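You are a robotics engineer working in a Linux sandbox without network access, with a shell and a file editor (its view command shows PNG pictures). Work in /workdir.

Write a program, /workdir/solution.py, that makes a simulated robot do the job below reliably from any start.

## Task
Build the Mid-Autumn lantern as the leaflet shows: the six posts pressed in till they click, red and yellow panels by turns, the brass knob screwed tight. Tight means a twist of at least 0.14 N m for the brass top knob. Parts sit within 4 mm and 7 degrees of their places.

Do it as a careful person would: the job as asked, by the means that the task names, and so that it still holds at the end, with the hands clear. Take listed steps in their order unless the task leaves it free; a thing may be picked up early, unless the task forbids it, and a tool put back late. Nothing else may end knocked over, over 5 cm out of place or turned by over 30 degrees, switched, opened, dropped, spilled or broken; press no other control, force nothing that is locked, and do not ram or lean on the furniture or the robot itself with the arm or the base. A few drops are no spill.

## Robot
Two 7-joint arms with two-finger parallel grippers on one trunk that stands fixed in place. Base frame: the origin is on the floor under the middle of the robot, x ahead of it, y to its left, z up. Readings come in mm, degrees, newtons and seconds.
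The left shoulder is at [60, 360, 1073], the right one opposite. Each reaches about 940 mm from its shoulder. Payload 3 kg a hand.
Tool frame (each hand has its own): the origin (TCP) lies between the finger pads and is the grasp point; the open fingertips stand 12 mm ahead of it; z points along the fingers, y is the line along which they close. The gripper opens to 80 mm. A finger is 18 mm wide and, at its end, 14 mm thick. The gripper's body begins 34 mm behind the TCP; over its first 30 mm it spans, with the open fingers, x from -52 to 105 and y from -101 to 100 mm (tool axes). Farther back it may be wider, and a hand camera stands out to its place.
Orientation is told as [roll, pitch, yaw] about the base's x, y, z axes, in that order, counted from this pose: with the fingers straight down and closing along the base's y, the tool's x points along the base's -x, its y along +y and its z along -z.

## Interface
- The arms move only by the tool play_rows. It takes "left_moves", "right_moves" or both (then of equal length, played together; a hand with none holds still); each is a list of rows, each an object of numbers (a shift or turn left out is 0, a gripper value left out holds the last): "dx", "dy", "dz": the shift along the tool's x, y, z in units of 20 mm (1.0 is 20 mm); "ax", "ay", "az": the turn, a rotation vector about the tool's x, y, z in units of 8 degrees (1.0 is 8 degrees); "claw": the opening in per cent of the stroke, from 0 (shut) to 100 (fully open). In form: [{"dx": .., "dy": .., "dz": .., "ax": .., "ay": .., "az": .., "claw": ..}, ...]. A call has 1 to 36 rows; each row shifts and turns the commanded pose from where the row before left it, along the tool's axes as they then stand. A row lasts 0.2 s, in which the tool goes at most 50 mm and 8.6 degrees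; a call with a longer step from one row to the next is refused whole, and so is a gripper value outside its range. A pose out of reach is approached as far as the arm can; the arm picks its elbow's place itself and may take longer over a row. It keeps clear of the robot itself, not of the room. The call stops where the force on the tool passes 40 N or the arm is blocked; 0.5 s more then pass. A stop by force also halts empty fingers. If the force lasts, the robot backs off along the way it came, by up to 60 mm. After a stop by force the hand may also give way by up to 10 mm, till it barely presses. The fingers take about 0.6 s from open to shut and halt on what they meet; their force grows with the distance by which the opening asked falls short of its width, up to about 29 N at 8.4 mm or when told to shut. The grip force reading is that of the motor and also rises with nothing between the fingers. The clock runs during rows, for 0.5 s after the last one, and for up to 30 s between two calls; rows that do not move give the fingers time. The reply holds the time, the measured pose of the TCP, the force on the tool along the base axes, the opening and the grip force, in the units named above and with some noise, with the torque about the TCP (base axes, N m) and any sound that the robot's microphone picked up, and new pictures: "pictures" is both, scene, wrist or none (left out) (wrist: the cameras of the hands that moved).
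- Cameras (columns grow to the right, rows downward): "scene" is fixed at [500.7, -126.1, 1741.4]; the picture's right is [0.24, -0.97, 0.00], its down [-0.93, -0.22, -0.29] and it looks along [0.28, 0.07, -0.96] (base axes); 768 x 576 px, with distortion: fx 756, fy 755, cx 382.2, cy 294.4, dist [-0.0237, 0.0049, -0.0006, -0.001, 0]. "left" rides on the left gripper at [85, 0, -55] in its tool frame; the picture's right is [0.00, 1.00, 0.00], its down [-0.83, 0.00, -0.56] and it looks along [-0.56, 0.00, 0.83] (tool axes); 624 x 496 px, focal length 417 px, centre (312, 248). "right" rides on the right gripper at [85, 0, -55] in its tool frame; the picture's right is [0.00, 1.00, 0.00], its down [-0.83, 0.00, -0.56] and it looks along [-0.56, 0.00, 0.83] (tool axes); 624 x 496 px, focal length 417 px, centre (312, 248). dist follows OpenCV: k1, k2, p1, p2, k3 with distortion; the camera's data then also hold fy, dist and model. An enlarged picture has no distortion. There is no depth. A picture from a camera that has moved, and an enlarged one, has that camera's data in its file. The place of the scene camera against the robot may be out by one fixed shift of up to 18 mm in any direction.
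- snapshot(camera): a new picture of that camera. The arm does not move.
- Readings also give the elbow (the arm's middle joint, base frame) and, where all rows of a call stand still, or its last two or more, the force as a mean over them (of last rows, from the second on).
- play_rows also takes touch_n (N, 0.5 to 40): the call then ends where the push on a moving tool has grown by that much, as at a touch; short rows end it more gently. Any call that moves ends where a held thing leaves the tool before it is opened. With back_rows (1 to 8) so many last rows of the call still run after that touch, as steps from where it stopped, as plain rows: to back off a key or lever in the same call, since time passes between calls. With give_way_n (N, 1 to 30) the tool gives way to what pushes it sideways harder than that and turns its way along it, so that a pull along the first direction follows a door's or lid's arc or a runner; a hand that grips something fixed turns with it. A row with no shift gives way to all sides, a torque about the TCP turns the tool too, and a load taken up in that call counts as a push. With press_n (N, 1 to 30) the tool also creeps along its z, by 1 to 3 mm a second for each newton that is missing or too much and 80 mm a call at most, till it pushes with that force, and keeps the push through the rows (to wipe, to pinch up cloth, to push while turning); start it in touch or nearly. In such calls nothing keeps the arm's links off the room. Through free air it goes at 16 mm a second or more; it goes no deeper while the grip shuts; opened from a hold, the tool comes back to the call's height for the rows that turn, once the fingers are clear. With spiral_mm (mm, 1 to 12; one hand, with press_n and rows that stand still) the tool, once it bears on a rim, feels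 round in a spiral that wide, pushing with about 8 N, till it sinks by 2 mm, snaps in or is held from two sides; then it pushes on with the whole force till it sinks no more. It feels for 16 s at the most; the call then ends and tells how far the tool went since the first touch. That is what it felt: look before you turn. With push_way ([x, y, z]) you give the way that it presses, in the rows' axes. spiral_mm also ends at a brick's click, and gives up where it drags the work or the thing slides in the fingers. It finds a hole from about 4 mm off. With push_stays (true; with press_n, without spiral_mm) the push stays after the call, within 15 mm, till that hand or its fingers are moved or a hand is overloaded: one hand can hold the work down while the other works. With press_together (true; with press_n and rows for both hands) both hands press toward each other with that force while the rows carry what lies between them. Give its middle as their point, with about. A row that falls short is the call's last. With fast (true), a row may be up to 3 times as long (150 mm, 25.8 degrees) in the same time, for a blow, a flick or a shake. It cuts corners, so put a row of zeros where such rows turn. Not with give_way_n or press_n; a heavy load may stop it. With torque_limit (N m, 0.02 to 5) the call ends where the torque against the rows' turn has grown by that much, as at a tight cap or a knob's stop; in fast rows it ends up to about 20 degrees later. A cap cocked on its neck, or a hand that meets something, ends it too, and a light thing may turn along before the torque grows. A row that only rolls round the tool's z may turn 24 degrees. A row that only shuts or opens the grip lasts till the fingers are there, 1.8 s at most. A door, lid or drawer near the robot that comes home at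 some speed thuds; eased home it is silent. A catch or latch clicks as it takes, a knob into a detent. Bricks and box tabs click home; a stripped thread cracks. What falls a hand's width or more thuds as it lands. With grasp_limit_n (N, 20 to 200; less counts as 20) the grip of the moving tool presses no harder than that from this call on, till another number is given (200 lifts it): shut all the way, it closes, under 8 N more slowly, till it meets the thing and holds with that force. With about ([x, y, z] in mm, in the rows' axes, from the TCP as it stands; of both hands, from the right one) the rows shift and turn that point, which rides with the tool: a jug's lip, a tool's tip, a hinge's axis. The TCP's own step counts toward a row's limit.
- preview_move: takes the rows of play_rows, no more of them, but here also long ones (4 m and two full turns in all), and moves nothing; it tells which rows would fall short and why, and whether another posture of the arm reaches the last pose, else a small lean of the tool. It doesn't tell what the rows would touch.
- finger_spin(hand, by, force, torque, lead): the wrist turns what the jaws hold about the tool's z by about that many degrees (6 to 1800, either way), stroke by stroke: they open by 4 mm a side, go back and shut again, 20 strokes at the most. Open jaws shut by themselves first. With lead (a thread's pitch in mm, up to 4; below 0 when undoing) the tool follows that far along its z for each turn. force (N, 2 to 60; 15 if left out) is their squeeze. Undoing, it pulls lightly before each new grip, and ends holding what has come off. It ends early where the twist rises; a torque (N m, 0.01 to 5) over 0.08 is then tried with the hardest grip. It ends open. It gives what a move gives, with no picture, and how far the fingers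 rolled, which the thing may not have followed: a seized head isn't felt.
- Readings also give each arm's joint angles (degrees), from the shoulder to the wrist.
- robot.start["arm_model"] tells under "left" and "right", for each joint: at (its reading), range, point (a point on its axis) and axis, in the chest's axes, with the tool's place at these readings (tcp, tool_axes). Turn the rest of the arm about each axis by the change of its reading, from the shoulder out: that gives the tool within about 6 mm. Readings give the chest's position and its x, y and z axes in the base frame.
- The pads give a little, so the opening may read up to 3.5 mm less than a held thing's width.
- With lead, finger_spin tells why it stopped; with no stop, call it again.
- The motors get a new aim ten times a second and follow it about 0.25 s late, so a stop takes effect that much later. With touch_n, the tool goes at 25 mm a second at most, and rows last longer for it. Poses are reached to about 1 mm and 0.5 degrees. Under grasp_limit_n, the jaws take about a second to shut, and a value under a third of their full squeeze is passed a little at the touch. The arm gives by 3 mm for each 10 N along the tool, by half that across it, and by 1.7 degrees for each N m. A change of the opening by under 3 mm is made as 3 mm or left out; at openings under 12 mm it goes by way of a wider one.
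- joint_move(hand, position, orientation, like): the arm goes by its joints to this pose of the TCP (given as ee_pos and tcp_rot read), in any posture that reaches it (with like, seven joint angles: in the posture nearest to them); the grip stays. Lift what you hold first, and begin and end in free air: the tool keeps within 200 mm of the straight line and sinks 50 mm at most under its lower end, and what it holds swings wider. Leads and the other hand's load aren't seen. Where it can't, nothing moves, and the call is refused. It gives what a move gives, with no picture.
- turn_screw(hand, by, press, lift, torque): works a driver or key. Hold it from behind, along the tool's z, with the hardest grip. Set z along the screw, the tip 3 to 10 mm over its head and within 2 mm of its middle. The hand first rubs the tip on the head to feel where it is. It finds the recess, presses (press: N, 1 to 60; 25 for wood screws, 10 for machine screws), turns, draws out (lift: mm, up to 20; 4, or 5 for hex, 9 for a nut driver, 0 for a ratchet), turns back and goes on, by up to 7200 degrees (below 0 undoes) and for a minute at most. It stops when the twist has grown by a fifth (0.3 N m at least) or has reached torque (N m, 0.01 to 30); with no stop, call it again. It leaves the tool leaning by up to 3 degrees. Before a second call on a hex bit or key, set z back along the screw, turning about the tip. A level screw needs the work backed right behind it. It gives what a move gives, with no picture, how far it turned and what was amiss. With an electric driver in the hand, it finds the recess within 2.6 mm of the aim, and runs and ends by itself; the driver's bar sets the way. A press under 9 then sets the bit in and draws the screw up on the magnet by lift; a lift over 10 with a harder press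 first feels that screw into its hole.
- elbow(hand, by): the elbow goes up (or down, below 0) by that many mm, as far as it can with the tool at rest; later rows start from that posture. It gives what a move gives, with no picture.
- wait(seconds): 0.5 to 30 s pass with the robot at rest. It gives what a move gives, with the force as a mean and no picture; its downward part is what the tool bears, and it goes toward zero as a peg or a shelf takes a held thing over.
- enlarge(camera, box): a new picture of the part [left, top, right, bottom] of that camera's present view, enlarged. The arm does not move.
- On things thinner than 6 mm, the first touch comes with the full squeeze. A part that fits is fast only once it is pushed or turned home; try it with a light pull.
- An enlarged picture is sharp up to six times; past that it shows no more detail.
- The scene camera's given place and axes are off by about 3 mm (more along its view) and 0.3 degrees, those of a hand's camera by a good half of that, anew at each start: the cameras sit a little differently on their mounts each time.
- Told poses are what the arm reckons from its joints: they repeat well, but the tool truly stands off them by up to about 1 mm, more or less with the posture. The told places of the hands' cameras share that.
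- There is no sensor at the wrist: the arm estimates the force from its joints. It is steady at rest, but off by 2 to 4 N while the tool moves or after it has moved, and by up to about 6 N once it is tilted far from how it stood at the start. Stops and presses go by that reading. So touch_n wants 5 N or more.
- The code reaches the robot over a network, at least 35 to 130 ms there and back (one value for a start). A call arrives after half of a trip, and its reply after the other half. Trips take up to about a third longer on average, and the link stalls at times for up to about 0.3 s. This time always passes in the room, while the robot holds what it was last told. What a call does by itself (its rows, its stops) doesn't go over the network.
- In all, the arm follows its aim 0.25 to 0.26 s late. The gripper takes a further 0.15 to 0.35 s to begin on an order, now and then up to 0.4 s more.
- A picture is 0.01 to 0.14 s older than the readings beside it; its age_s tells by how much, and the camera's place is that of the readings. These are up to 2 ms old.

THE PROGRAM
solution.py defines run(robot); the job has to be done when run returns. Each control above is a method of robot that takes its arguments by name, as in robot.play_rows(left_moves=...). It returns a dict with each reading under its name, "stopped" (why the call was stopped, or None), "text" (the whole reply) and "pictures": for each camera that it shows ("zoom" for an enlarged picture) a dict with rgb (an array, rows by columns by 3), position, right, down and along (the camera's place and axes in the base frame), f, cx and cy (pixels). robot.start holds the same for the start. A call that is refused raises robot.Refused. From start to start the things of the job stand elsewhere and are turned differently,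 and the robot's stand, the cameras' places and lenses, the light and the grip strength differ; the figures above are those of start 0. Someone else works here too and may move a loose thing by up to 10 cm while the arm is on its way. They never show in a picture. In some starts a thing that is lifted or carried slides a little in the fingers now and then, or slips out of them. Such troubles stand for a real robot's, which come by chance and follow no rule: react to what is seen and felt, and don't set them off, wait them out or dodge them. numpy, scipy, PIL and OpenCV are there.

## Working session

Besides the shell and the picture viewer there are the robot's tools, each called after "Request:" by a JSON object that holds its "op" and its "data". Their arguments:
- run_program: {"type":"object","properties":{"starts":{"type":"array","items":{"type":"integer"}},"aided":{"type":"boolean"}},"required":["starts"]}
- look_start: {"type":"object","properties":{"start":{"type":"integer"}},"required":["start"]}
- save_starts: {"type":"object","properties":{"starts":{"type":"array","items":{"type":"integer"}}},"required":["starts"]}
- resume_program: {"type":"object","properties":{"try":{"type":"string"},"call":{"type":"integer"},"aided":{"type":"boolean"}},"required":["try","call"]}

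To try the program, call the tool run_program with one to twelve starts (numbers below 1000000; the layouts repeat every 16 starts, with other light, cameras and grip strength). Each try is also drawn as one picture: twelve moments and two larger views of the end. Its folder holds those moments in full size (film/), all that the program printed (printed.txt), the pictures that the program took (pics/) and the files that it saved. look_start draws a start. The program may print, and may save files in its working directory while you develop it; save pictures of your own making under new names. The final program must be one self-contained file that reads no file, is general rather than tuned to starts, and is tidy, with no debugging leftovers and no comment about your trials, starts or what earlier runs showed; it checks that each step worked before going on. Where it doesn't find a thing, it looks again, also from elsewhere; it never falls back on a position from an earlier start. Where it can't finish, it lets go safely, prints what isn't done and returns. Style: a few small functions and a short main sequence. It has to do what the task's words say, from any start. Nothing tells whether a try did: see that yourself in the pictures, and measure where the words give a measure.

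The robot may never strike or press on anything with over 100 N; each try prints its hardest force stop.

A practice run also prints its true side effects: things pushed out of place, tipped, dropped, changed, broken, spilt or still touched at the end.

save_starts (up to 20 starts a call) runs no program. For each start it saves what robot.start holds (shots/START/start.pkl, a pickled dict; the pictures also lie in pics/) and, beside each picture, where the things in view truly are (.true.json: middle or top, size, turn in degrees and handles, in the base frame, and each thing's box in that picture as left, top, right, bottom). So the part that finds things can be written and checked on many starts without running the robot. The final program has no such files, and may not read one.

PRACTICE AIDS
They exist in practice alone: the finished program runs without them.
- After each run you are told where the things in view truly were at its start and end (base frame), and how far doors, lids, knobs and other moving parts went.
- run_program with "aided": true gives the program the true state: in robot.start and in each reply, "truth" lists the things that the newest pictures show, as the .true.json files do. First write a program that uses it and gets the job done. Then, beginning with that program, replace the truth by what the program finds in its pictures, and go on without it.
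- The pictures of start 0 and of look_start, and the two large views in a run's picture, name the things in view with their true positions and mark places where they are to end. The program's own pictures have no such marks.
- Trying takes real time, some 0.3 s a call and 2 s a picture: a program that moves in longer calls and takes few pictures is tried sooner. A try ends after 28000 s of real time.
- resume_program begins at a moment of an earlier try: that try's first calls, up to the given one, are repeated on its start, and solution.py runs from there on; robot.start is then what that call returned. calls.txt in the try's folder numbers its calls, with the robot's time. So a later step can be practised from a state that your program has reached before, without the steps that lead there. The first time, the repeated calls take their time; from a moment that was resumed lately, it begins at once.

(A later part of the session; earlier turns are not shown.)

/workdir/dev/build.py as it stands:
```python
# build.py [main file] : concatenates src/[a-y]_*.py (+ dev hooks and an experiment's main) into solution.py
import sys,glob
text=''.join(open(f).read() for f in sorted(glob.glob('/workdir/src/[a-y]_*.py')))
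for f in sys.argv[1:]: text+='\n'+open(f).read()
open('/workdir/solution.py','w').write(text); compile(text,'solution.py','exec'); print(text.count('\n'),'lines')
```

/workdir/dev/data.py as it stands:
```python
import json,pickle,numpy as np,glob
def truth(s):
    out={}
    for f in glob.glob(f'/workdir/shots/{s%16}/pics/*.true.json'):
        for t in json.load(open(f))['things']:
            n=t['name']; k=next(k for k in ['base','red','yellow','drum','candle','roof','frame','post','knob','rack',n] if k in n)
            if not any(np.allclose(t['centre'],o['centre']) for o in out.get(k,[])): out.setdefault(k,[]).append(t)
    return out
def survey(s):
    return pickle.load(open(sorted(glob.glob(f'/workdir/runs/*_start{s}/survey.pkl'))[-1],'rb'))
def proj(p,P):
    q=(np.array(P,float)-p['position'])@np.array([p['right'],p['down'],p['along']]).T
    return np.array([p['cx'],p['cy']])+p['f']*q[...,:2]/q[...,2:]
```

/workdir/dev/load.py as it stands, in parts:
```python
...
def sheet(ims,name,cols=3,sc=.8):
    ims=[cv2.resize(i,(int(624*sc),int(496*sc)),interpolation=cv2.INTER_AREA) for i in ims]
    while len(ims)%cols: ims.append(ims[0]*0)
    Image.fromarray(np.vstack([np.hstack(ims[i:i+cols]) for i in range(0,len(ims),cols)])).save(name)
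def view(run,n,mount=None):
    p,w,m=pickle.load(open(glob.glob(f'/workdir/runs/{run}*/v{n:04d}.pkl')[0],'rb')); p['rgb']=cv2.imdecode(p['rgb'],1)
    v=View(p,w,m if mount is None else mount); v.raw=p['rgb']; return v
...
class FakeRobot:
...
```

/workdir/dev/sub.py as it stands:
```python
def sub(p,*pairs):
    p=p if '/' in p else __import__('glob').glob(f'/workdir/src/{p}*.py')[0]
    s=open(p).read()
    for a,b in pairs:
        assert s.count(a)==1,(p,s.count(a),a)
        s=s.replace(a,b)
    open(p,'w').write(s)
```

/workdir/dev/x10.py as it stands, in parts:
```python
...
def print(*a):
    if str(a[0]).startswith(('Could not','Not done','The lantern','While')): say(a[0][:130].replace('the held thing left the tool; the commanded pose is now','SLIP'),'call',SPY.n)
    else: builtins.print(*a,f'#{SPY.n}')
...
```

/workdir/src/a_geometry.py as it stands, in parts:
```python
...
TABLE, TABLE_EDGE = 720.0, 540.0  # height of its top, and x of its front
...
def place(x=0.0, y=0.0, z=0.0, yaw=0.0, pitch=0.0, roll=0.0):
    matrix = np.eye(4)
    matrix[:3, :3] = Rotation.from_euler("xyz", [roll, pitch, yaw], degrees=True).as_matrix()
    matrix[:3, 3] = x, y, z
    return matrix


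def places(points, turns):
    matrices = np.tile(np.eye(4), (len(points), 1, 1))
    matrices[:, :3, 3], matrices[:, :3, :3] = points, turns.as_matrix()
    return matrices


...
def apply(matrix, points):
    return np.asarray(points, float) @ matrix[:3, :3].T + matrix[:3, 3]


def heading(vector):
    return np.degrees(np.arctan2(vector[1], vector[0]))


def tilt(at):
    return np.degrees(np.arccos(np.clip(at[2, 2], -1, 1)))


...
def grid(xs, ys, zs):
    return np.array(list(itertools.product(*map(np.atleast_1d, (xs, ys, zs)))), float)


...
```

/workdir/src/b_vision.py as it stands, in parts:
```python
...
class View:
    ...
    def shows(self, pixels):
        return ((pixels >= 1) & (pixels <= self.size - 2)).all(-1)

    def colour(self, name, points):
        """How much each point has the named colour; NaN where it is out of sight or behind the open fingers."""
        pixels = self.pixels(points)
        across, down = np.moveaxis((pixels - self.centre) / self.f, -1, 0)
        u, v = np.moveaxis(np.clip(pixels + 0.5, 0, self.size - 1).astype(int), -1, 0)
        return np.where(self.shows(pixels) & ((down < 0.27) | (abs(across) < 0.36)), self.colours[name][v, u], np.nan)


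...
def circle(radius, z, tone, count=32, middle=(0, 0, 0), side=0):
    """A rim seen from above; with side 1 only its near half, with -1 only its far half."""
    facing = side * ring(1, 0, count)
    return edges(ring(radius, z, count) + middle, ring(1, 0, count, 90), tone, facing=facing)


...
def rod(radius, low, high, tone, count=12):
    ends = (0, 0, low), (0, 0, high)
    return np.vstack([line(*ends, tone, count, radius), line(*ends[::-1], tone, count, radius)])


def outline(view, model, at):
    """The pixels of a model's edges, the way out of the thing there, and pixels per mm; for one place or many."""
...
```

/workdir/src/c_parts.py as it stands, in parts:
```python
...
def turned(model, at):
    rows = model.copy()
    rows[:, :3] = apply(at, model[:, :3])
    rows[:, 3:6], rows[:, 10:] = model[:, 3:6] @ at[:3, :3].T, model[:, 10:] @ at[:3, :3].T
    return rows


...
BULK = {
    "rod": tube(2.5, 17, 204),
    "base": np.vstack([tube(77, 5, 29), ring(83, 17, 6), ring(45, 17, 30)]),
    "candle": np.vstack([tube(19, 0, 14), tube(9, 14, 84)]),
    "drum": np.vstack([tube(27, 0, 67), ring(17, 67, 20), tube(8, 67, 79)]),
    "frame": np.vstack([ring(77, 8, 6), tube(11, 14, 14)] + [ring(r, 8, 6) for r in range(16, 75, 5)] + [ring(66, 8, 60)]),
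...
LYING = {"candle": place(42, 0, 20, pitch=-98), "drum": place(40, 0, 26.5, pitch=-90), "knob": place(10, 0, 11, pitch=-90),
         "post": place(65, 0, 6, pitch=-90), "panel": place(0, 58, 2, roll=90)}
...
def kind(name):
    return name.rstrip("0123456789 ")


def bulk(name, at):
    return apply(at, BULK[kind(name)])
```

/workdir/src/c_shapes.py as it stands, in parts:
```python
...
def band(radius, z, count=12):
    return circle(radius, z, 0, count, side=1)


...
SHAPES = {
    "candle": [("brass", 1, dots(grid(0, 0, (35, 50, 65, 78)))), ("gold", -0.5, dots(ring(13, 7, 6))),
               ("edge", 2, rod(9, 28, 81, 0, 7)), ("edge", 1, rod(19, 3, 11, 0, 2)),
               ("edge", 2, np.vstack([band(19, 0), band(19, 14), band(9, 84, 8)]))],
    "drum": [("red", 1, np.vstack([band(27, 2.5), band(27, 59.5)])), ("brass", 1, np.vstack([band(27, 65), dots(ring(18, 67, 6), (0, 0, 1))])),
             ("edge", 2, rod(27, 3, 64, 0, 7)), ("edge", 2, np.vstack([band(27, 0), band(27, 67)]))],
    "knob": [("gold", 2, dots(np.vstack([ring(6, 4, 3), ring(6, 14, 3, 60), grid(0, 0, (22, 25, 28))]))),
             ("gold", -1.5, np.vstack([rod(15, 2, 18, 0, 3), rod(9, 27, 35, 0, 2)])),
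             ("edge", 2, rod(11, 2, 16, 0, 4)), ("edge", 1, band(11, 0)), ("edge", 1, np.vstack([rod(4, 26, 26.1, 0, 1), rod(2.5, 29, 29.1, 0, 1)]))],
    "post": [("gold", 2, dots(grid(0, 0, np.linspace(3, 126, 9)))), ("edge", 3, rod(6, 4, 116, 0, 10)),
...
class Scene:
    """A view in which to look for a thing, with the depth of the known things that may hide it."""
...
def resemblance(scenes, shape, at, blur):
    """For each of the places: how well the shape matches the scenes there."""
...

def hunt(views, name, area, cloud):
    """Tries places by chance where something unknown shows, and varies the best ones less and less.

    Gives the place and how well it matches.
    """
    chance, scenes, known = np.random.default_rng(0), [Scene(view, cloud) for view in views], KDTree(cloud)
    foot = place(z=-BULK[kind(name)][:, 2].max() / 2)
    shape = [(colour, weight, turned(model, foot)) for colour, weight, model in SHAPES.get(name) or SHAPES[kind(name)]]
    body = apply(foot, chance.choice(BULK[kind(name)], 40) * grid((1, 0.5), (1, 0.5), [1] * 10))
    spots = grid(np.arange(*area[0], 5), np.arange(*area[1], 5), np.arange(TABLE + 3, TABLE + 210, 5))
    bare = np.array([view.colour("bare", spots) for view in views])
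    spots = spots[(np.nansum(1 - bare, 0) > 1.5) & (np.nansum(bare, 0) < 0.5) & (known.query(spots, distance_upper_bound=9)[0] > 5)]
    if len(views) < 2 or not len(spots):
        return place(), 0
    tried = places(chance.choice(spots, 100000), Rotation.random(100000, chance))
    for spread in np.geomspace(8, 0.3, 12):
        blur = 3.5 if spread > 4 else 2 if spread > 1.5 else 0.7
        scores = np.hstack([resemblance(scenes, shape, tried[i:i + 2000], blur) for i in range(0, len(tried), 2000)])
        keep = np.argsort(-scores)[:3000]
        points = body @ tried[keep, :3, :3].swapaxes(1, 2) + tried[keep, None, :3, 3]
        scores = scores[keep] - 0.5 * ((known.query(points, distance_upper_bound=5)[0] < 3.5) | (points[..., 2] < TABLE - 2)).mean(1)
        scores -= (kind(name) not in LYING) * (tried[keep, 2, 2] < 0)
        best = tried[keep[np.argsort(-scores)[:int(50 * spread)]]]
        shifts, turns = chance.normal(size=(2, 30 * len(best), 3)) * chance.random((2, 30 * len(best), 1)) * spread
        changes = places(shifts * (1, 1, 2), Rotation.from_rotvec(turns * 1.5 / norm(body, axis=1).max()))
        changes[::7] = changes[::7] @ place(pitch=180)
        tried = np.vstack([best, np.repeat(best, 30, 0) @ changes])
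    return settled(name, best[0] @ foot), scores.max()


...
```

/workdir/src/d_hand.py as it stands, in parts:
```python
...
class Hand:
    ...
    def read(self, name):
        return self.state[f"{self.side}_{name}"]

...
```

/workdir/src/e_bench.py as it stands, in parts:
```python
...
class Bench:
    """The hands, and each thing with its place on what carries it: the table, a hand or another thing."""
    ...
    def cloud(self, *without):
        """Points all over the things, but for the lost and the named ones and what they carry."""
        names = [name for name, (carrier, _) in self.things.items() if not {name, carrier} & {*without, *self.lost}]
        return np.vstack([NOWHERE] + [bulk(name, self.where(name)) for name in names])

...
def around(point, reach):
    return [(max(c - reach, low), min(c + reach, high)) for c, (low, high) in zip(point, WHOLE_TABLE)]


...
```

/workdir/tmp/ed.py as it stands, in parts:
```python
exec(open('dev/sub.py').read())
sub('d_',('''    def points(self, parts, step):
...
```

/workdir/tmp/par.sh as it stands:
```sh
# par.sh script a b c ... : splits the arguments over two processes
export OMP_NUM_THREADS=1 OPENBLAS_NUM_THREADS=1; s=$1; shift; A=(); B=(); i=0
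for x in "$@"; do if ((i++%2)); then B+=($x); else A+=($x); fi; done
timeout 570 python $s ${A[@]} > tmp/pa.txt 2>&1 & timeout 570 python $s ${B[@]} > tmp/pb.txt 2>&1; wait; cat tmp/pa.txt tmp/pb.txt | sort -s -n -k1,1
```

Request:
{"op": "run_program", "data": {"starts": [66,69,71,72], "aided": true}}

```text
start 66: the program ran to its end; ended at 289 s after 139 calls; force stops 0; side effects: none; picture: runs/039_start66/film.png
truly, at the start (base frame, mm): lantern base middle [812.0, -80.0, 822.0], turned -90.0 degrees; red silk panel middle [676.0, -186.0, 790.0], turned -21.0 degrees; yellow silk panel middle [635.0, -290.0, 790.0], turned -21.0 degrees; red silk panel middle [663.0, -219.0, 790.0], turned -21.0 degrees; shadow drum middle [757.0, 324.0, 759.0], turned -176.0 degrees; yellow silk panel middle [621.0, -325.0, 790.0], turned -21.0 degrees; red silk panel middle [649.0, -254.0, 790.0], turned -21.0 degrees; yellow silk panel middle [606.0, -363.0, 790.0], turned -21.0 degrees; green lantern roof middle [805.0, 145.0, 741.0], turned -90.0 degrees; electric candle middle [680.0, 253.0, 762.0], turned -50.0 degrees; six-sided top frame middle [616.0, 107.0, 727.0], turned -159.0 degrees; bamboo post middle [870.0, -220.0, 797.0], turned -6.0 degrees; bamboo post middle [866.0, -262.0, 797.0], turned -6.0 degrees; bamboo post middle [861.0, -304.0, 797.0], turned -6.0 degrees; bamboo post middle [857.0, -345.0, 797.0], turned -6.0 degrees; bamboo post middle [853.0, -387.0, 797.0], turned -6.0 degrees
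truly, at the end (base frame, mm): lantern base middle [812.0, -80.0, 822.0], turned -90.0 degrees; red silk panel middle [676.0, -186.0, 790.0], turned -21.0 degrees; yellow silk panel middle [635.0, -290.0, 790.0], turned -21.0 degrees; red silk panel middle [663.0, -219.0, 790.0], turned -21.0 degrees; shadow drum middle [757.0, 324.0, 759.0], turned -176.0 degrees; yellow silk panel middle [621.0, -325.0, 790.0], turned -21.0 degrees; red silk panel middle [649.0, -254.0, 790.0], turned -21.0 degrees; yellow silk panel middle [606.0, -363.0, 790.0], turned -21.0 degrees; green lantern roof middle [805.0, 145.0, 741.0], turned -90.0 degrees; electric candle middle [680.0, 253.0, 762.0], turned -50.0 degrees; six-sided top frame middle [616.0, 107.0, 727.0], turned -159.0 degrees; bamboo post middle [870.0, -220.0, 797.0], turned -6.0 degrees; bamboo post middle [866.0, -262.0, 797.0], turned -6.0 degrees; bamboo post middle [861.0, -304.0, 797.0], turned -6.0 degrees; bamboo post middle [857.0, -345.0, 797.0], turned -6.0 degrees; bamboo post middle [853.0, -387.0, 797.0], turned -6.0 degrees
The lantern is built. call 139

start 69: the program ran to its end; ended at 295 s after 139 calls; force stops 0; side effects: none; picture: runs/039_start69/film.png
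truly, at the start (base frame, mm): lantern base middle [802.0, 35.0, 822.0], turned -86.0 degrees; red silk panel middle [636.0, -138.0, 790.0], turned 0.0 degrees; yellow silk panel middle [635.0, -250.0, 790.0], turned 0.0 degrees; red silk panel middle [635.0, -174.0, 790.0], turned 0.0 degrees; shadow drum middle [747.0, 374.0, 759.0], turned -13.0 degrees; yellow silk panel middle [635.0, -288.0, 790.0], turned 0.0 degrees; red silk panel middle [635.0, -212.0, 790.0], turned 0.0 degrees; yellow silk panel middle [635.0, -328.0, 790.0], turned 0.0 degrees; green lantern roof middle [805.0, 245.0, 741.0], turned -90.0 degrees; electric candle middle [632.0, 411.0, 762.0], turned -35.0 degrees; six-sided top frame middle [635.0, 139.0, 727.0], turned 92.0 degrees; bamboo post middle [750.0, -140.0, 797.0], turned 30.0 degrees; bamboo post middle [771.0, -176.0, 797.0], turned 30.0 degrees; bamboo post middle [792.0, -212.0, 797.0], turned 30.0 degrees; bamboo post middle [813.0, -249.0, 797.0], turned 30.0 degrees; bamboo post middle [834.0, -285.0, 797.0], turned 30.0 degrees
truly, at the end (base frame, mm): lantern base middle [802.0, 35.0, 822.0], turned -86.0 degrees; red silk panel middle [636.0, -138.0, 790.0], turned 0.0 degrees; yellow silk panel middle [635.0, -250.0, 790.0], turned 0.0 degrees; red silk panel middle [635.0, -174.0, 790.0], turned 0.0 degrees; shadow drum middle [747.0, 374.0, 759.0], turned -13.0 degrees; yellow silk panel middle [635.0, -288.0, 790.0], turned 0.0 degrees; red silk panel middle [635.0, -212.0, 790.0], turned 0.0 degrees; yellow silk panel middle [635.0, -328.0, 790.0], turned 0.0 degrees; green lantern roof middle [805.0, 245.0, 741.0], turned -90.0 degrees; electric candle middle [632.0, 411.0, 762.0], turned -35.0 degrees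; six-sided top frame middle [635.0, 139.0, 727.0], turned 92.0 degrees; bamboo post middle [750.0, -140.0, 797.0], turned 30.0 degrees; bamboo post middle [771.0, -176.0, 797.0], turned 30.0 degrees; bamboo post middle [792.0, -212.0, 797.0], turned 30.0 degrees; bamboo post middle [813.0, -249.0, 797.0], turned 30.0 degrees; bamboo post middle [834.0, -285.0, 797.0], turned 30.0 degrees
The lantern is built. call 139

start 71: the program ran to its end; ended at 138 s after 75 calls; force stops 0; side effects: none; picture: runs/039_start71/film.png
truly, at the start (base frame, mm): lantern base middle [822.0, -95.0, 822.0], turned -85.0 degrees; red silk panel middle [667.0, -301.0, 790.0], turned 17.0 degrees; yellow silk panel middle [699.0, -408.0, 790.0], turned 17.0 degrees; red silk panel middle [677.0, -335.0, 790.0], turned 17.0 degrees; shadow drum middle [718.0, 284.0, 759.0], turned 148.0 degrees; yellow silk panel middle [710.0, -445.0, 790.0], turned 17.0 degrees; red silk panel middle [688.0, -372.0, 790.0], turned 17.0 degrees; yellow silk panel middle [721.0, -483.0, 790.0], turned 17.0 degrees; green lantern roof middle [805.0, 145.0, 741.0], turned -90.0 degrees; electric candle middle [586.0, 184.0, 762.0], turned 128.0 degrees; six-sided top frame middle [631.0, 47.0, 727.0], turned -86.0 degrees; bamboo post middle [841.0, -221.0, 797.0], turned 0.0 degrees; bamboo post middle [842.0, -263.0, 797.0], turned 0.0 degrees; bamboo post middle [842.0, -305.0, 797.0], turned 0.0 degrees; bamboo post middle [842.0, -347.0, 797.0], turned 0.0 degrees; bamboo post middle [843.0, -389.0, 797.0], turned 0.0 degrees
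truly, at the end (base frame, mm): lantern base middle [822.0, -95.0, 822.0], turned -85.0 degrees; red silk panel middle [667.0, -301.0, 790.0], turned 17.0 degrees; yellow silk panel middle [699.0, -408.0, 790.0], turned 17.0 degrees; red silk panel middle [677.0, -335.0, 790.0], turned 17.0 degrees; shadow drum middle [718.0, 284.0, 759.0], turned 148.0 degrees; yellow silk panel middle [710.0, -445.0, 790.0], turned 17.0 degrees; red silk panel middle [688.0, -372.0, 790.0], turned 17.0 degrees; yellow silk panel middle [721.0, -483.0, 790.0], turned 17.0 degrees; green lantern roof middle [805.0, 145.0, 741.0], turned -90.0 degrees; electric candle middle [586.0, 184.0, 762.0], turned 128.0 degrees; six-sided top frame middle [631.0, 47.0, 727.0], turned -86.0 degrees; bamboo post middle [841.0, -221.0, 797.0], turned 0.0 degrees; bamboo post middle [842.0, -263.0, 797.0], turned 0.0 degrees; bamboo post middle [842.0, -305.0, 797.0], turned 0.0 degrees; bamboo post middle [842.0, -347.0, 797.0], turned 0.0 degrees; bamboo post middle [843.0, -389.0, 797.0], turned 0.0 degrees
The lantern is built. call 75

start 72: the program ran to its end; ended at 275 s after 138 calls; force stops 0; side effects: none; picture: runs/039_start72/film.png
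truly, at the start (base frame, mm): lantern base middle [821.0, -21.0, 822.0], turned -85.0 degrees; red silk panel middle [667.0, -126.0, 790.0], turned 5.0 degrees; yellow silk panel middle [677.0, -238.0, 790.0], turned 5.0 degrees; red silk panel middle [670.0, -162.0, 790.0], turned 5.0 degrees; shadow drum middle [741.0, 347.0, 759.0], turned 46.0 degrees; yellow silk panel middle [680.0, -275.0, 790.0], turned 5.0 degrees; red silk panel middle [673.0, -200.0, 790.0], turned 5.0 degrees; yellow silk panel middle [683.0, -315.0, 790.0], turned 5.0 degrees; green lantern roof middle [790.0, 192.0, 741.0], turned -83.0 degrees; electric candle middle [617.0, 229.0, 762.0], turned 157.0 degrees; six-sided top frame middle [610.0, 50.0, 727.0], turned 93.0 degrees; bamboo post middle [767.0, -213.0, 797.0], turned 8.0 degrees; bamboo post middle [773.0, -255.0, 797.0], turned 8.0 degrees; bamboo post middle [779.0, -296.0, 797.0], turned 8.0 degrees; bamboo post middle [785.0, -338.0, 797.0], turned 8.0 degrees; bamboo post middle [792.0, -380.0, 797.0], turned 8.0 degrees
truly, at the end (base frame, mm): lantern base middle [821.0, -21.0, 822.0], turned -85.0 degrees; red silk panel middle [667.0, -126.0, 790.0], turned 5.0 degrees; yellow silk panel middle [677.0, -238.0, 790.0], turned 5.0 degrees; red silk panel middle [670.0, -162.0, 790.0], turned 5.0 degrees; shadow drum middle [741.0, 347.0, 759.0], turned 46.0 degrees; yellow silk panel middle [680.0, -275.0, 790.0], turned 5.0 degrees; red silk panel middle [673.0, -200.0, 790.0], turned 5.0 degrees; yellow silk panel middle [683.0, -315.0, 790.0], turned 5.0 degrees; green lantern roof middle [790.0, 192.0, 741.0], turned -83.0 degrees; electric candle middle [617.0, 229.0, 762.0], turned 157.0 degrees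; six-sided top frame middle [610.0, 50.0, 727.0], turned 93.0 degrees; bamboo post middle [767.0, -213.0, 797.0], turned 8.0 degrees; bamboo post middle [773.0, -255.0, 797.0], turned 8.0 degrees; bamboo post middle [779.0, -296.0, 797.0], turned 8.0 degrees; bamboo post middle [785.0, -338.0, 797.0], turned 8.0 degrees; bamboo post middle [792.0, -380.0, 797.0], turned 8.0 degrees
The lantern is built. call 138
```

```bash
cd /workdir && for s in 66 69 71 72; do echo $s; grep "located\|plan\|picked" runs/039_start$s/full.txt | cut -c1-210; python - <<E
last=None
for l in open('runs/039_start$s/truth.txt'):
    n,t=l.split(' ',1)
    for o in eval(t):
        if 'knob' in o['name'] and o!=last: last=o; print('  T',n,o['centre'],o['yaw'],o['tilt'])
E
done
```

```text
66
   located knob 0.81 [679.28 -35.74 731.  ] tilt 90 heading -153 #38
plan knob left [ -5.51  13.5    0.   -44.    21.    14.     0.     0.  ] [4.4, 8.4] [ 678.13  -36.33  736.51 -152.7    46.     -0.  ] [628.64 -10.79 737.5   30.   -28.     0.  ] #40
picked knob 21.3 [ 0.6  -0.76  0.32] #45
   located knob 0.72 [627.2  -13.18 734.82] tilt 13 heading 41 #70
plan knob left [ 0 16  0  0 21 16  0  0] [9.6, 11.2] [ 627.85  -12.61  738.51 -138.73  -13.14    0.  ] [ 620.  230.  736. -120.    0.    0.] #72
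picked knob 21.0 [ 0.32  0.65 -0.5 ] #77
   located knob 0.72 [622.25 234.47 735.15] tilt 15 heading 3 #102
plan knob left [ 0 16  0  0 21 16  0  0] [1.2, 11.2] [623.24 234.53 738.81 -12.57  14.66  -4.02] [ 620.  230.  736. -120.    0.    0.] #106
picked knob 21.0 [0.64 0.11 1.08] #111
   located knob 0.74 [619.4  223.52 744.04] tilt 3 heading 19 #136
69
   located knob 0.82 [653.76 -21.08 731.  ] tilt 90 heading -19 #38
plan knob left [ 3.5  9.5  0.  90.  21.  14.   0.   0. ] [10.8, 11.2] [ 651.2   -20.22  734.5  -198.55    0.      0.  ] [620.43 260.25 734.5   30.     0.     0.  ] #40
picked knob 21.1 [0.03 0.11 0.3 ] #45
   located knob 0.73 [620.76 257.64 731.35] tilt 31 heading 38 #72
plan knob left [ 0 16  0  0 21 16  0  0] [6.8, 11.2] [622.31 258.87 734.59  38.42  31.41   0.  ] [620. 260. 736.   0.   0.   0.] #76
picked knob 20.7 [ 0.12 -0.89  1.14] #82
   located knob 0.71 [622.78 260.54 736.09] tilt 43 heading -4 #105
plan knob left [ 0 16  0  0 21 16  0  0] [6.1, 11.2] [625.36 260.36 738.86  -3.91  42.97  -0.  ] [620. 260. 736.   0.   0.   0.] #109
picked knob 20.5 [-0.59  0.25 -1.05] #114
   located knob 0.81 [643.12 262.22 731.  ] tilt 90 heading -178 #136
71
   located knob 0.8 [618.21 -94.83 731.  ] tilt 90 heading -44 #38
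plan knob right [ -5.51  13.5    0.   -44.    21.    14.     0.     0.  ] [6.2, 8.4] [619.13 -95.74 736.51 -44.42  46.    -0.  ] [ 620.   -101.58  737.5    90.    -28.      0.  ] #42
picked knob 21.3 [ 0.02 -0.01 -0.28] #47
   located knob 0.73 [ 620.81 -100.24  740.72] tilt 1 heading -26 #72
72
   located knob 0.82 [686.89 -71.46 731.  ] tilt 90 heading 34 #38
plan knob left [ 5.85  9.5   0.   70.   27.   14.   30.    3.  ] [5.7, 9.2] [ 684.65  -72.99  736.85 -115.73  -20.      0.  ] [640.43 160.25 736.85  60.   -20.     0.  ] #40
picked knob 26.4 [1.01 0.32 0.32] #45
   located knob 0.81 [638.4  159.35 731.  ] tilt 90 heading -150 #68
plan knob left [ -5.51  13.5    0.   -44.    21.    14.     0.     0.  ] [-1.5, 8.4] [ 637.28  158.7   736.51 -149.81   46.      0.  ] [ 620.79  301.36  737.5  -120.    -28.      0.  ] #72
picked knob 20.8 [-0.07  0.46  0.63] #78
   located knob 0.73 [619.92 300.49 734.95] tilt 15 heading 6 #100
plan knob left [ 0 16  0  0 21 16  0  0] [9.0, 11.2] [620.87 300.59 738.62  21.27  14.09   3.86] [620. 300. 736.  30.   0.   0.] #105
picked knob 21.1 [-0.21  0.12 -0.06] #111
   located knob 0.72 [624.4  301.97 735.57] tilt 14 heading 7 #135
```

```bash
cd /workdir && cat > tmp/k1.py <<'E'
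exec(open('dev/load.py').read())
def last4(run,n):
    ns=sorted(int(f[-8:-4]) for f in glob.glob(f'runs/{run}*/v*.pkl')); return [view(run,k) for k in [k for k in ns if k<=n][-4:]]
def shape_overlay(v,name,at):
    im=v.raw.copy()
    for col,w,m in SHAPES.get(name) or SHAPES[kind(name)]:
        px,_,s=outline(v,m,at)
        for u in px[s>0]: cv2.circle(im,tuple(int(a) for a in np.clip(u,-99,9999)*16),40,(0,255,255) if col=='edge' else (0,0,255) if w>0 else (255,0,0),-1,cv2.LINE_AA,4)
    return im
if __name__=='__main__':
    ims=[]
    for run,n,at in (('039_start66',70,place(628,-12,720)),('039_start69',72,place(620,260,720,30)@LYING['knob']),('039_start72',100,place(620,300,720))):
        ims+=[shape_overlay(v,'knob',at)[90:400,117:507] for v in last4(run,n)]
    sheet(ims,'tmp/m.png',4,.5)
E
python tmp/k1.py
```

```text
(no output)
```

View /workdir/tmp/m.png

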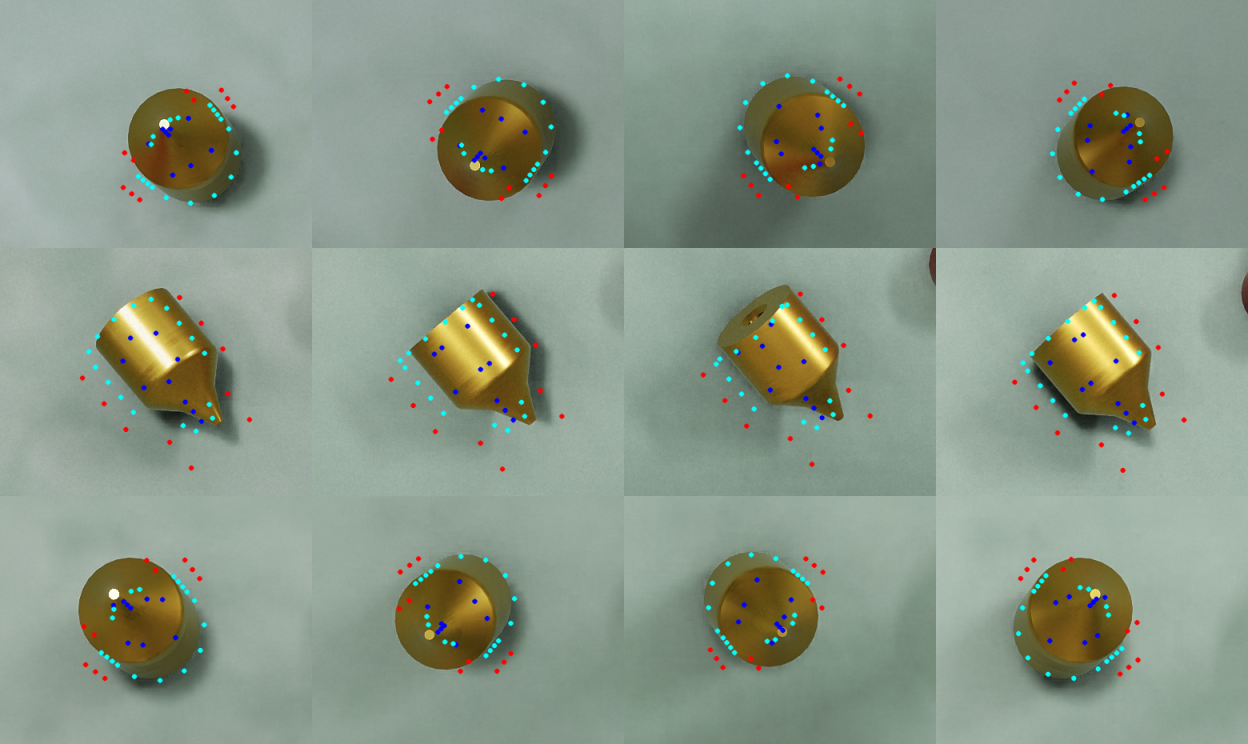

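```bash
cd /workdir && python - <<'E'
exec(open('dev/sub.py').read())
p='src/c_shapes.py'; s=open(p).read(); i=s.index('def hunt(')
s=s[:i]+'''def anneal(scenes, name, known, tried, posture, freedom):
    """Varies the best of the tried places less and less. Gives how well the best one matches, and the thing's place."""
    chance = np.random.default_rng(0)
    shape = [(colour, weight, turned(model, posture)) for colour, weight, model in SHAPES.get(name) or SHAPES[kind(name)]]
    body = apply(posture, chance.choice(BULK[kind(name)], 40) * grid((1, 0.5), (1, 0.5), [1] * 10))
    for spread in np.geomspace(8, 0.3, 12):
        blur = 3.5 if spread > 4 else 2 if spread > 1.5 else 0.7
        scores = np.hstack([resemblance(scenes, shape, tried[i:i + 2000], blur) for i in range(0, len(tried), 2000)])
        keep = np.argsort(-scores)[:3000]
        points = body @ tried[keep, :3, :3].swapaxes(1, 2) + tried[keep, None, :3, 3]
        inside = (known.query(points, distance_upper_bound=5)[0] < 3.5) | (points[..., 2] < TABLE - 2)
        scores = scores[keep] - 0.5 * inside.mean(1) - (kind(name) not in LYING) * (tried[keep, 2, 2] < 0)
        best = tried[keep[np.argsort(-scores)[:int((15 + 35 * freedom[0]) * spread)]]]
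        shifts, turns = chance.normal(size=(2, 30 * len(best), 3)) * chance.random((2, 30 * len(best), 1)) * spread
        changes = places(shifts * (1, 1, 2), Rotation.from_rotvec(turns * freedom * 1.5 / norm(body, axis=1).max()))
        changes[::7] = changes[::7] @ place(yaw=180, roll=180 * freedom[0])
        tried = np.vstack([best, np.repeat(best, 30, 0) @ changes])
    return scores.max() - 0.03 * freedom[0], best[0] @ posture


def hunt(views, name, area, cloud):
    """Tries a thing standing, lying and aslant wherever something unknown shows. Gives its place and how well it matches."""
    chance, scenes, known = np.random.default_rng(0), [Scene(view, cloud) for view in views], KDTree(cloud)
    spots = grid(np.arange(*area[0], 5), np.arange(*area[1], 5), np.arange(TABLE + 3, TABLE + 210, 5))
    bare = np.array([view.colour("bare", spots) for view in views])
    spots = spots[(np.nansum(1 - bare, 0) > 1.5) & (np.nansum(bare, 0) < 0.5) & (known.query(spots, distance_upper_bound=9)[0] > 5)]
    if len(views) < 2 or not len(spots):
        return place(), 0
    middle = place(z=-BULK[kind(name)][:, 2].max() / 2)
    postures = [middle] + [LYING[kind(name)] * (1, 1, 1, 0) @ middle + np.diag([0, 0, 0, 1])] if kind(name) in LYING else [middle]
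    level = places(chance.choice(spots, 30000), Rotation.from_rotvec(chance.random((30000, 3)) * (0, 0, 2 * np.pi)))
    aslant = places(chance.choice(spots, 100000), Rotation.random(100000, chance))
    found = [anneal(scenes, name, known, level, posture, (0, 0, 1)) for posture in postures]
    found.append(anneal(scenes, name, known, aslant, middle, (1, 1, 1)))
    print("      postures", [round(score, 2) for score, _ in found])
    score, at = max(found, key=lambda pair: pair[0])
    height = bulk(name, at)[:, 2].min() - TABLE
    return place(z=-height * (height < 5)) @ at, score
'''
open(p,'w').write(s)
sub('c_shapes',('''             ("gold", -1.5, np.vstack([rod(15, 2, 18, 0, 3), rod(9, 27, 35, 0, 2)])),
             ("edge", 2, rod(11, 2, 16, 0, 4)), ("edge", 1, band(11, 0)), ("edge", 1, np''','''             ("gold", -1.5, rod(15, 0, 30, 0, 5)), ("edge", 2, rod(11, 2, 16, 0, 4)),
             ("edge", 2, np.vstack([band(11, 0), circle(11, 18, 0, 12)])), ("edge", 0.5, np'''))
E
cat > tmp/k2.py <<'E'
__name__='x'; exec(open('tmp/k1.py').read())
import time
K=[('039_start66',38,(679,-36)),('039_start66',70,(628,-12)),('039_start66',136,(620,225)),('039_start69',38,(654,-21)),('039_start69',72,(620,260)),('039_start69',105,(622,260)),('039_start71',72,(620,-100)),('039_start72',100,(620,300)),('039_start72',68,(638,159)),('039_start71',38,(618,-95))]
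for i in map(int,sys.argv[1:]):
    run,n,p=K[i]; t=time.time(); print(i,end=' '); at,s=hunt(last4(run,n),'knob',around(p,50),np.zeros((1,3))); print(i,round(s,2),bulk('knob',at).mean(0),round(tilt(at)),round(heading(at[:,2])),round(time.time()-t),'s')
E
bash tmp/par.sh tmp/k2.py $(seq 0 9) | paste - -
```

```text
0       postures [0.59, 0.71, 0.65]	0 0.71 [680.29 -35.27 731.  ] 90 -154 13 s
1       postures [0.8, 0.51, 0.77]	1 0.8 [627.36 -12.8  732.21] 0 0 13 s
2       postures [0.8, 0.51, 0.78]	2 0.8 [619.17 223.38 732.21] 0 0 13 s
3       postures [0.6, 0.71, 0.65]	3 0.71 [653.11 -20.98 731.  ] 90 -19 13 s
4       postures [0.63, 0.73, 0.67]	4 0.73 [620.4  256.63 731.  ] 90 -149 13 s
5       postures [0.61, 0.57, 0.72]	5 0.72 [618.49 260.63 734.22] 128 -180 13 s
6       postures [0.79, 0.51, 0.77]	6 0.79 [ 620.66 -100.41  732.21] 0 0 13 s
7       postures [0.81, 0.5, 0.79]	7 0.81 [620.52 300.78 732.21] 0 0 13 s
8       postures [0.63, 0.73, 0.66]	8 0.73 [639.03 160.08 731.  ] 90 -151 13 s
9       postures [0.59, 0.71, 0.64]	9 0.71 [618.41 -95.25 731.  ] 90 -45 13 s
```

```bash
cd /workdir && cat > tmp/h1.py <<'E'
exec(open('dev/load.py').read())
import time,io,contextlib
C=pickle.load(open('tmp/cases.pkl','rb'))
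for i in [int(a) for a in sys.argv[1:]]:
    run,name,ns,t,dump=C[i]; vs=[view(run,n) for n in ns]; b=Bench(FakeRobot()); d=pickle.load(open(f'runs/{run}/{dump}.pkl','rb'))['bench']; b.things=d['things']
    if 'lying knob' in b.things: b.things['knob']=None,b.things.pop('lying knob')[1]@place(-9.5,0,11,pitch=90)
    last=d['lost'][name]; cloud=b.cloud(); out=[]
    for k in range(3):
        with contextlib.redirect_stdout(io.StringIO()): at,s=hunt(vs,name,around(last[:3,3],220),cloud)
        c=apply(at,(0,0,BULK[kind(name)][:,2].max()/2)); cloud=np.vstack([cloud,bulk(name,at)])
        if norm(c-t['centre'])<25: out.append(f'*{s:.2f} {(c-t["centre"]).round().astype(int)} tilt {tilt(at):.0f}/{t["tilt"]}'); break
        T=[x for l in open(f'runs/{run}/truth.txt') if int(l.split(' ',1)[0]) in ns for x in eval(l.split(' ',1)[1]) if kind(name) in x['name'] and 'rack' not in x['name']]
        other=min(norm(c-x['centre']) for x in T)
        out.append(f'other {s:.2f}' if other<6 else f'FALSE {s:.2f} z{c[2]:.0f} t{tilt(at):.0f} d{other:.0f}')
    print(i,name,*out,sep=' ',flush=True)
E
bash tmp/par.sh tmp/h1.py $(seq 0 31)
```

```text
0 candle *0.72 [1 0 1] tilt 98/97
1 candle *0.71 [0 0 1] tilt 98/98
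2 candle *0.74 [0 0 1] tilt 98/97
3 candle *0.70 [1 0 1] tilt 98/98
4 candle *0.72 [0 1 1] tilt 98/98
5 candle *0.71 [ 0 -1  1] tilt 98/98
6 candle *0.63 [ 2 -1 -1] tilt 95/92
7 candle *0.75 [-1 -1  2] tilt 98/98
8 drum *0.72 [0 0 1] tilt 90/90
9 drum *0.73 [-2  0  1] tilt 91/90
10 drum *0.69 [0 0 1] tilt 145/146
11 drum *0.63 [0 1 0] tilt 0/0
12 drum *0.62 [0 0 0] tilt 0/0
13 panel 2 other 0.70 *0.77 [0 0 1] tilt 97/97
14 panel 1 *0.76 [-1 -1 -2] tilt 98/79
15 panel 3 *0.78 [ 1  0 -1] tilt 96/82
16 panel 2 *0.80 [ 0 -1  3] tilt 88/90
17 panel 2 *0.87 [ 0  0 -1] tilt 90/90
18 panel 3 *0.81 [ 0  0 -1] tilt 78/103
19 panel 0 *0.84 [1 1 0] tilt 91/90
20 panel 1 other 0.85 other 0.76 FALSE 0.75 z722 t90 d10
21 panel 2 *0.83 [-1 -1  0] tilt 90/90
22 panel 1 *0.75 [0 0 1] tilt 99/98
23 panel 2 *0.78 [-1  0  0] tilt 90/90
24 panel 4 *0.75 [0 1 3] tilt 90/90
25 post 3 *0.66 [-1 -2  2] tilt 96/97
26 post 3 FALSE 0.66 z767 t135 d43 FALSE 0.58 z814 t140 d94 FALSE 0.53 z804 t9 d88
27 post 2 FALSE 0.61 z801 t0 d27 FALSE 0.51 z825 t0 d35 other 0.53
28 post 3 *0.73 [ 2  1 -1] tilt 90/90
29 post 3 *0.63 [0 1 0] tilt 106/106
30 post 1 *0.69 [ 0  1 -1] tilt 90/90
31 post 1 *0.58 [ 0 -1 -1] tilt 25/25
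```

```bash
cd /workdir && python dev/resume.py 036_79:st398:16:16 036_71:st33:2:2 036_75:st33:2:2 036_77:st185:7:8
```

```text
1608 lines
resume 036_start79 call 398
resume 036_start71 call 33
resume 036_start75 call 33
resume 036_start77 call 185
```

Request:
{"op": "resume_program", "data": {"try": "036_start71", "call": 33, "aided": true}}

```text
start 71: the program ran to its end; ended at 288 s after 107 calls; force stops 0; side effects: none; picture: runs/040_start71/film.png
truly, at the start (base frame, mm): lantern base middle [822.0, -95.0, 822.0], turned -85.0 degrees; red silk panel middle [667.0, -301.0, 790.0], turned 17.0 degrees; yellow silk panel middle [699.0, -408.0, 790.0], turned 17.0 degrees; red silk panel middle [677.0, -335.0, 790.0], turned 17.0 degrees; shadow drum middle [718.0, 284.0, 759.0], turned 148.0 degrees; yellow silk panel middle [710.0, -445.0, 790.0], turned 17.0 degrees; red silk panel middle [688.0, -372.0, 790.0], turned 17.0 degrees; yellow silk panel middle [721.0, -483.0, 790.0], turned 17.0 degrees; green lantern roof middle [805.0, 145.0, 741.0], turned -90.0 degrees; electric candle middle [586.0, 184.0, 762.0], turned 128.0 degrees; six-sided top frame middle [631.0, 47.0, 727.0], turned -86.0 degrees; bamboo post middle [841.0, -221.0, 797.0], turned 0.0 degrees; bamboo post middle [842.0, -263.0, 797.0], turned 0.0 degrees; bamboo post middle [842.0, -305.0, 797.0], turned 0.0 degrees; bamboo post middle [842.0, -347.0, 797.0], turned 0.0 degrees; bamboo post middle [843.0, -389.0, 797.0], turned 0.0 degrees
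truly, at the end (base frame, mm): lantern base middle [822.0, -95.0, 822.0], turned -85.0 degrees; red silk panel middle [667.0, -301.0, 790.0], turned 17.0 degrees; yellow silk panel middle [699.0, -408.0, 790.0], turned 17.0 degrees; red silk panel middle [677.0, -335.0, 790.0], turned 17.0 degrees; shadow drum middle [718.0, 284.0, 759.0], turned 148.0 degrees; yellow silk panel middle [710.0, -445.0, 790.0], turned 17.0 degrees; red silk panel middle [688.0, -372.0, 790.0], turned 17.0 degrees; yellow silk panel middle [721.0, -483.0, 790.0], turned 17.0 degrees; green lantern roof middle [805.0, 145.0, 741.0], turned -90.0 degrees; electric candle middle [823.0, -95.0, 778.0], turned -163.0 degrees; six-sided top frame middle [631.0, 47.0, 727.0], turned -86.0 degrees; bamboo post middle [841.0, -221.0, 797.0], turned 0.0 degrees; bamboo post middle [842.0, -263.0, 797.0], turned 0.0 degrees; bamboo post middle [842.0, -305.0, 797.0], turned 0.0 degrees; bamboo post middle [842.0, -347.0, 797.0], turned 0.0 degrees; bamboo post middle [843.0, -389.0, 797.0], turned 0.0 degrees
The lantern is built. call 140
```

Request:
{"op": "resume_program", "data": {"try": "036_start79", "call": 398, "aided": true}}

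```text
start 79: the program ran to its end; ended at 802 s after 51 calls; force stops 0; side effects: none; picture: runs/041_start79/film.png
truly, at the start (base frame, mm): lantern base middle [792.0, -46.0, 822.0], turned -85.0 degrees; red silk panel middle [684.0, -181.0, 790.0], turned -11.0 degrees; yellow silk panel middle [662.0, -290.0, 790.0], turned -11.0 degrees; red silk panel middle [677.0, -216.0, 790.0], turned -11.0 degrees; shadow drum middle [701.0, 400.0, 759.0], turned 46.0 degrees; yellow silk panel middle [655.0, -328.0, 790.0], turned -11.0 degrees; red silk panel middle [670.0, -253.0, 790.0], turned -11.0 degrees; yellow silk panel middle [647.0, -367.0, 790.0], turned -11.0 degrees; green lantern roof middle [805.0, 195.0, 741.0], turned -90.0 degrees; electric candle middle [593.0, 334.0, 762.0], turned -112.0 degrees; six-sided top frame middle [608.0, 165.0, 727.0], turned -165.0 degrees; bamboo post middle [848.0, -177.0, 797.0], turned 5.0 degrees; bamboo post middle [851.0, -218.0, 797.0], turned 5.0 degrees; bamboo post middle [855.0, -260.0, 797.0], turned 5.0 degrees; bamboo post middle [858.0, -302.0, 797.0], turned 5.0 degrees; bamboo post middle [862.0, -344.0, 797.0], turned 5.0 degrees
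truly, at the end (base frame, mm): lantern base middle [635.0, -53.0, 822.0], turned -77.0 degrees; red silk panel middle [689.0, -41.0, 794.0], turned -77.0 degrees; yellow silk panel middle [580.0, -66.0, 794.0], turned 103.0 degrees; shadow drum middle [635.0, -53.0, 797.0], turned -90.0 degrees; yellow silk panel middle [655.0, -326.0, 790.0], turned -11.0 degrees; red silk panel middle [619.0, -109.0, 794.0], turned -18.0 degrees; yellow silk panel middle [653.0, 3.0, 794.0], turned -17.0 degrees; green lantern roof middle [805.0, 195.0, 741.0], turned -90.0 degrees; six-sided top frame middle [608.0, 165.0, 727.0], turned -165.0 degrees; bamboo post middle [650.0, -119.0, 802.0], turned 13.0 degrees; bamboo post middle [585.0, -99.0, 802.0], turned 58.0 degrees; bamboo post middle [570.0, -33.0, 802.0], turned -33.0 degrees; bamboo post middle [685.0, -7.0, 802.0], turned -77.0 degrees; bamboo post middle [700.0, -73.0, 802.0], turned 103.0 degrees; brass top knob middle [610.0, 295.0, 731.0], turned 1.0 degrees; toffee middle [612.0, -540.0, 728.0], turned -90.0 degrees
The lantern is built. call 449
```

```bash
cd /workdir; for d in 040_start71 041_start79; do grep -v "again\|postures" runs/$d/full.txt | sed 's/  */ /g' | cut -c1-190; done
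```

```text
== 2 put on the candle call 33 t 58.1 #33
 hunted candle 0.64 [701.29 65.78 737.13] tilt 95 #63
 located candle 0.73 [701.3 65.87 738.05] tilt 93 heading -161 #79
plan candle left [-11.99 72. 0. -55. 17. 14. 0. 3. ] [2.1, 5.7] [ 665.01 53.52 748.29 -161.98 37.63 -0.92] [ 623.1 181.58 792. -105. -55. 0. ] #81
picked candle 16.4 [-0.57 -0.06 -0.93] #86
 located candle 0.66 [621.2 168.08 754.18] tilt 0 heading 0 #107
plan candle left [ 0 79 0 45 16 20 0 0] [6.7, 0.6] [ 621.2 168.08 799. -124.06 45. 0. ] [ 820.6 -96.9 841. -204.6 45. 0. ] #111
 measured candle 0.77 [ 0.23 -0.56 0. ] #113
picked candle 16.7 [-0.15 0.09 1.27] #117
 measured candle 0.77 [ 0.08 0.54 -3.5 ] #122
 measured base 0.97 [0.35 3.28 0. ] #123
 steered [-0.15 0.01] #128
 short 1.4965038125104684 [-1.3, -0.4, 2.4] #130
 measured base 0.91 [0.08 0.03 0. ] #133
 measured candle 0.74 [-0.63 -0.07 0. ] #134
The lantern is built. call 140
== 16 slide in panel 5 call 398 t 698.2 #398
plan panel 4 right [ 12. 117.5 0. 25. 3.2 8. 0. 0. ] [8.5, 4.0] [ 649.64 -285.55 849.5 168.97 25. 0. ] [579.84 -77.92 853.62 -77.38 25. 0. ] #422
 measured panel 4 0.92 [0.35 3.41 0. ] #424
picked panel 4 3.2 [-0.12 -0.31 0.27] #428
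 measured panel 4 1.0 [-0.59 -0.39 0.45] #433
 measured base 0.95 [0.83 0.35 0. ] #434
 steered [0.25 0.2 ] #439
 short 0.7497291776564907 [3.2, -0.4, 1.6] #441
 measured base 0.83 [-0.41 0.2 0. ] #444
 measured panel 4 1.0 [0.71 3.74 0. ] #445
The lantern is built. call 449
```

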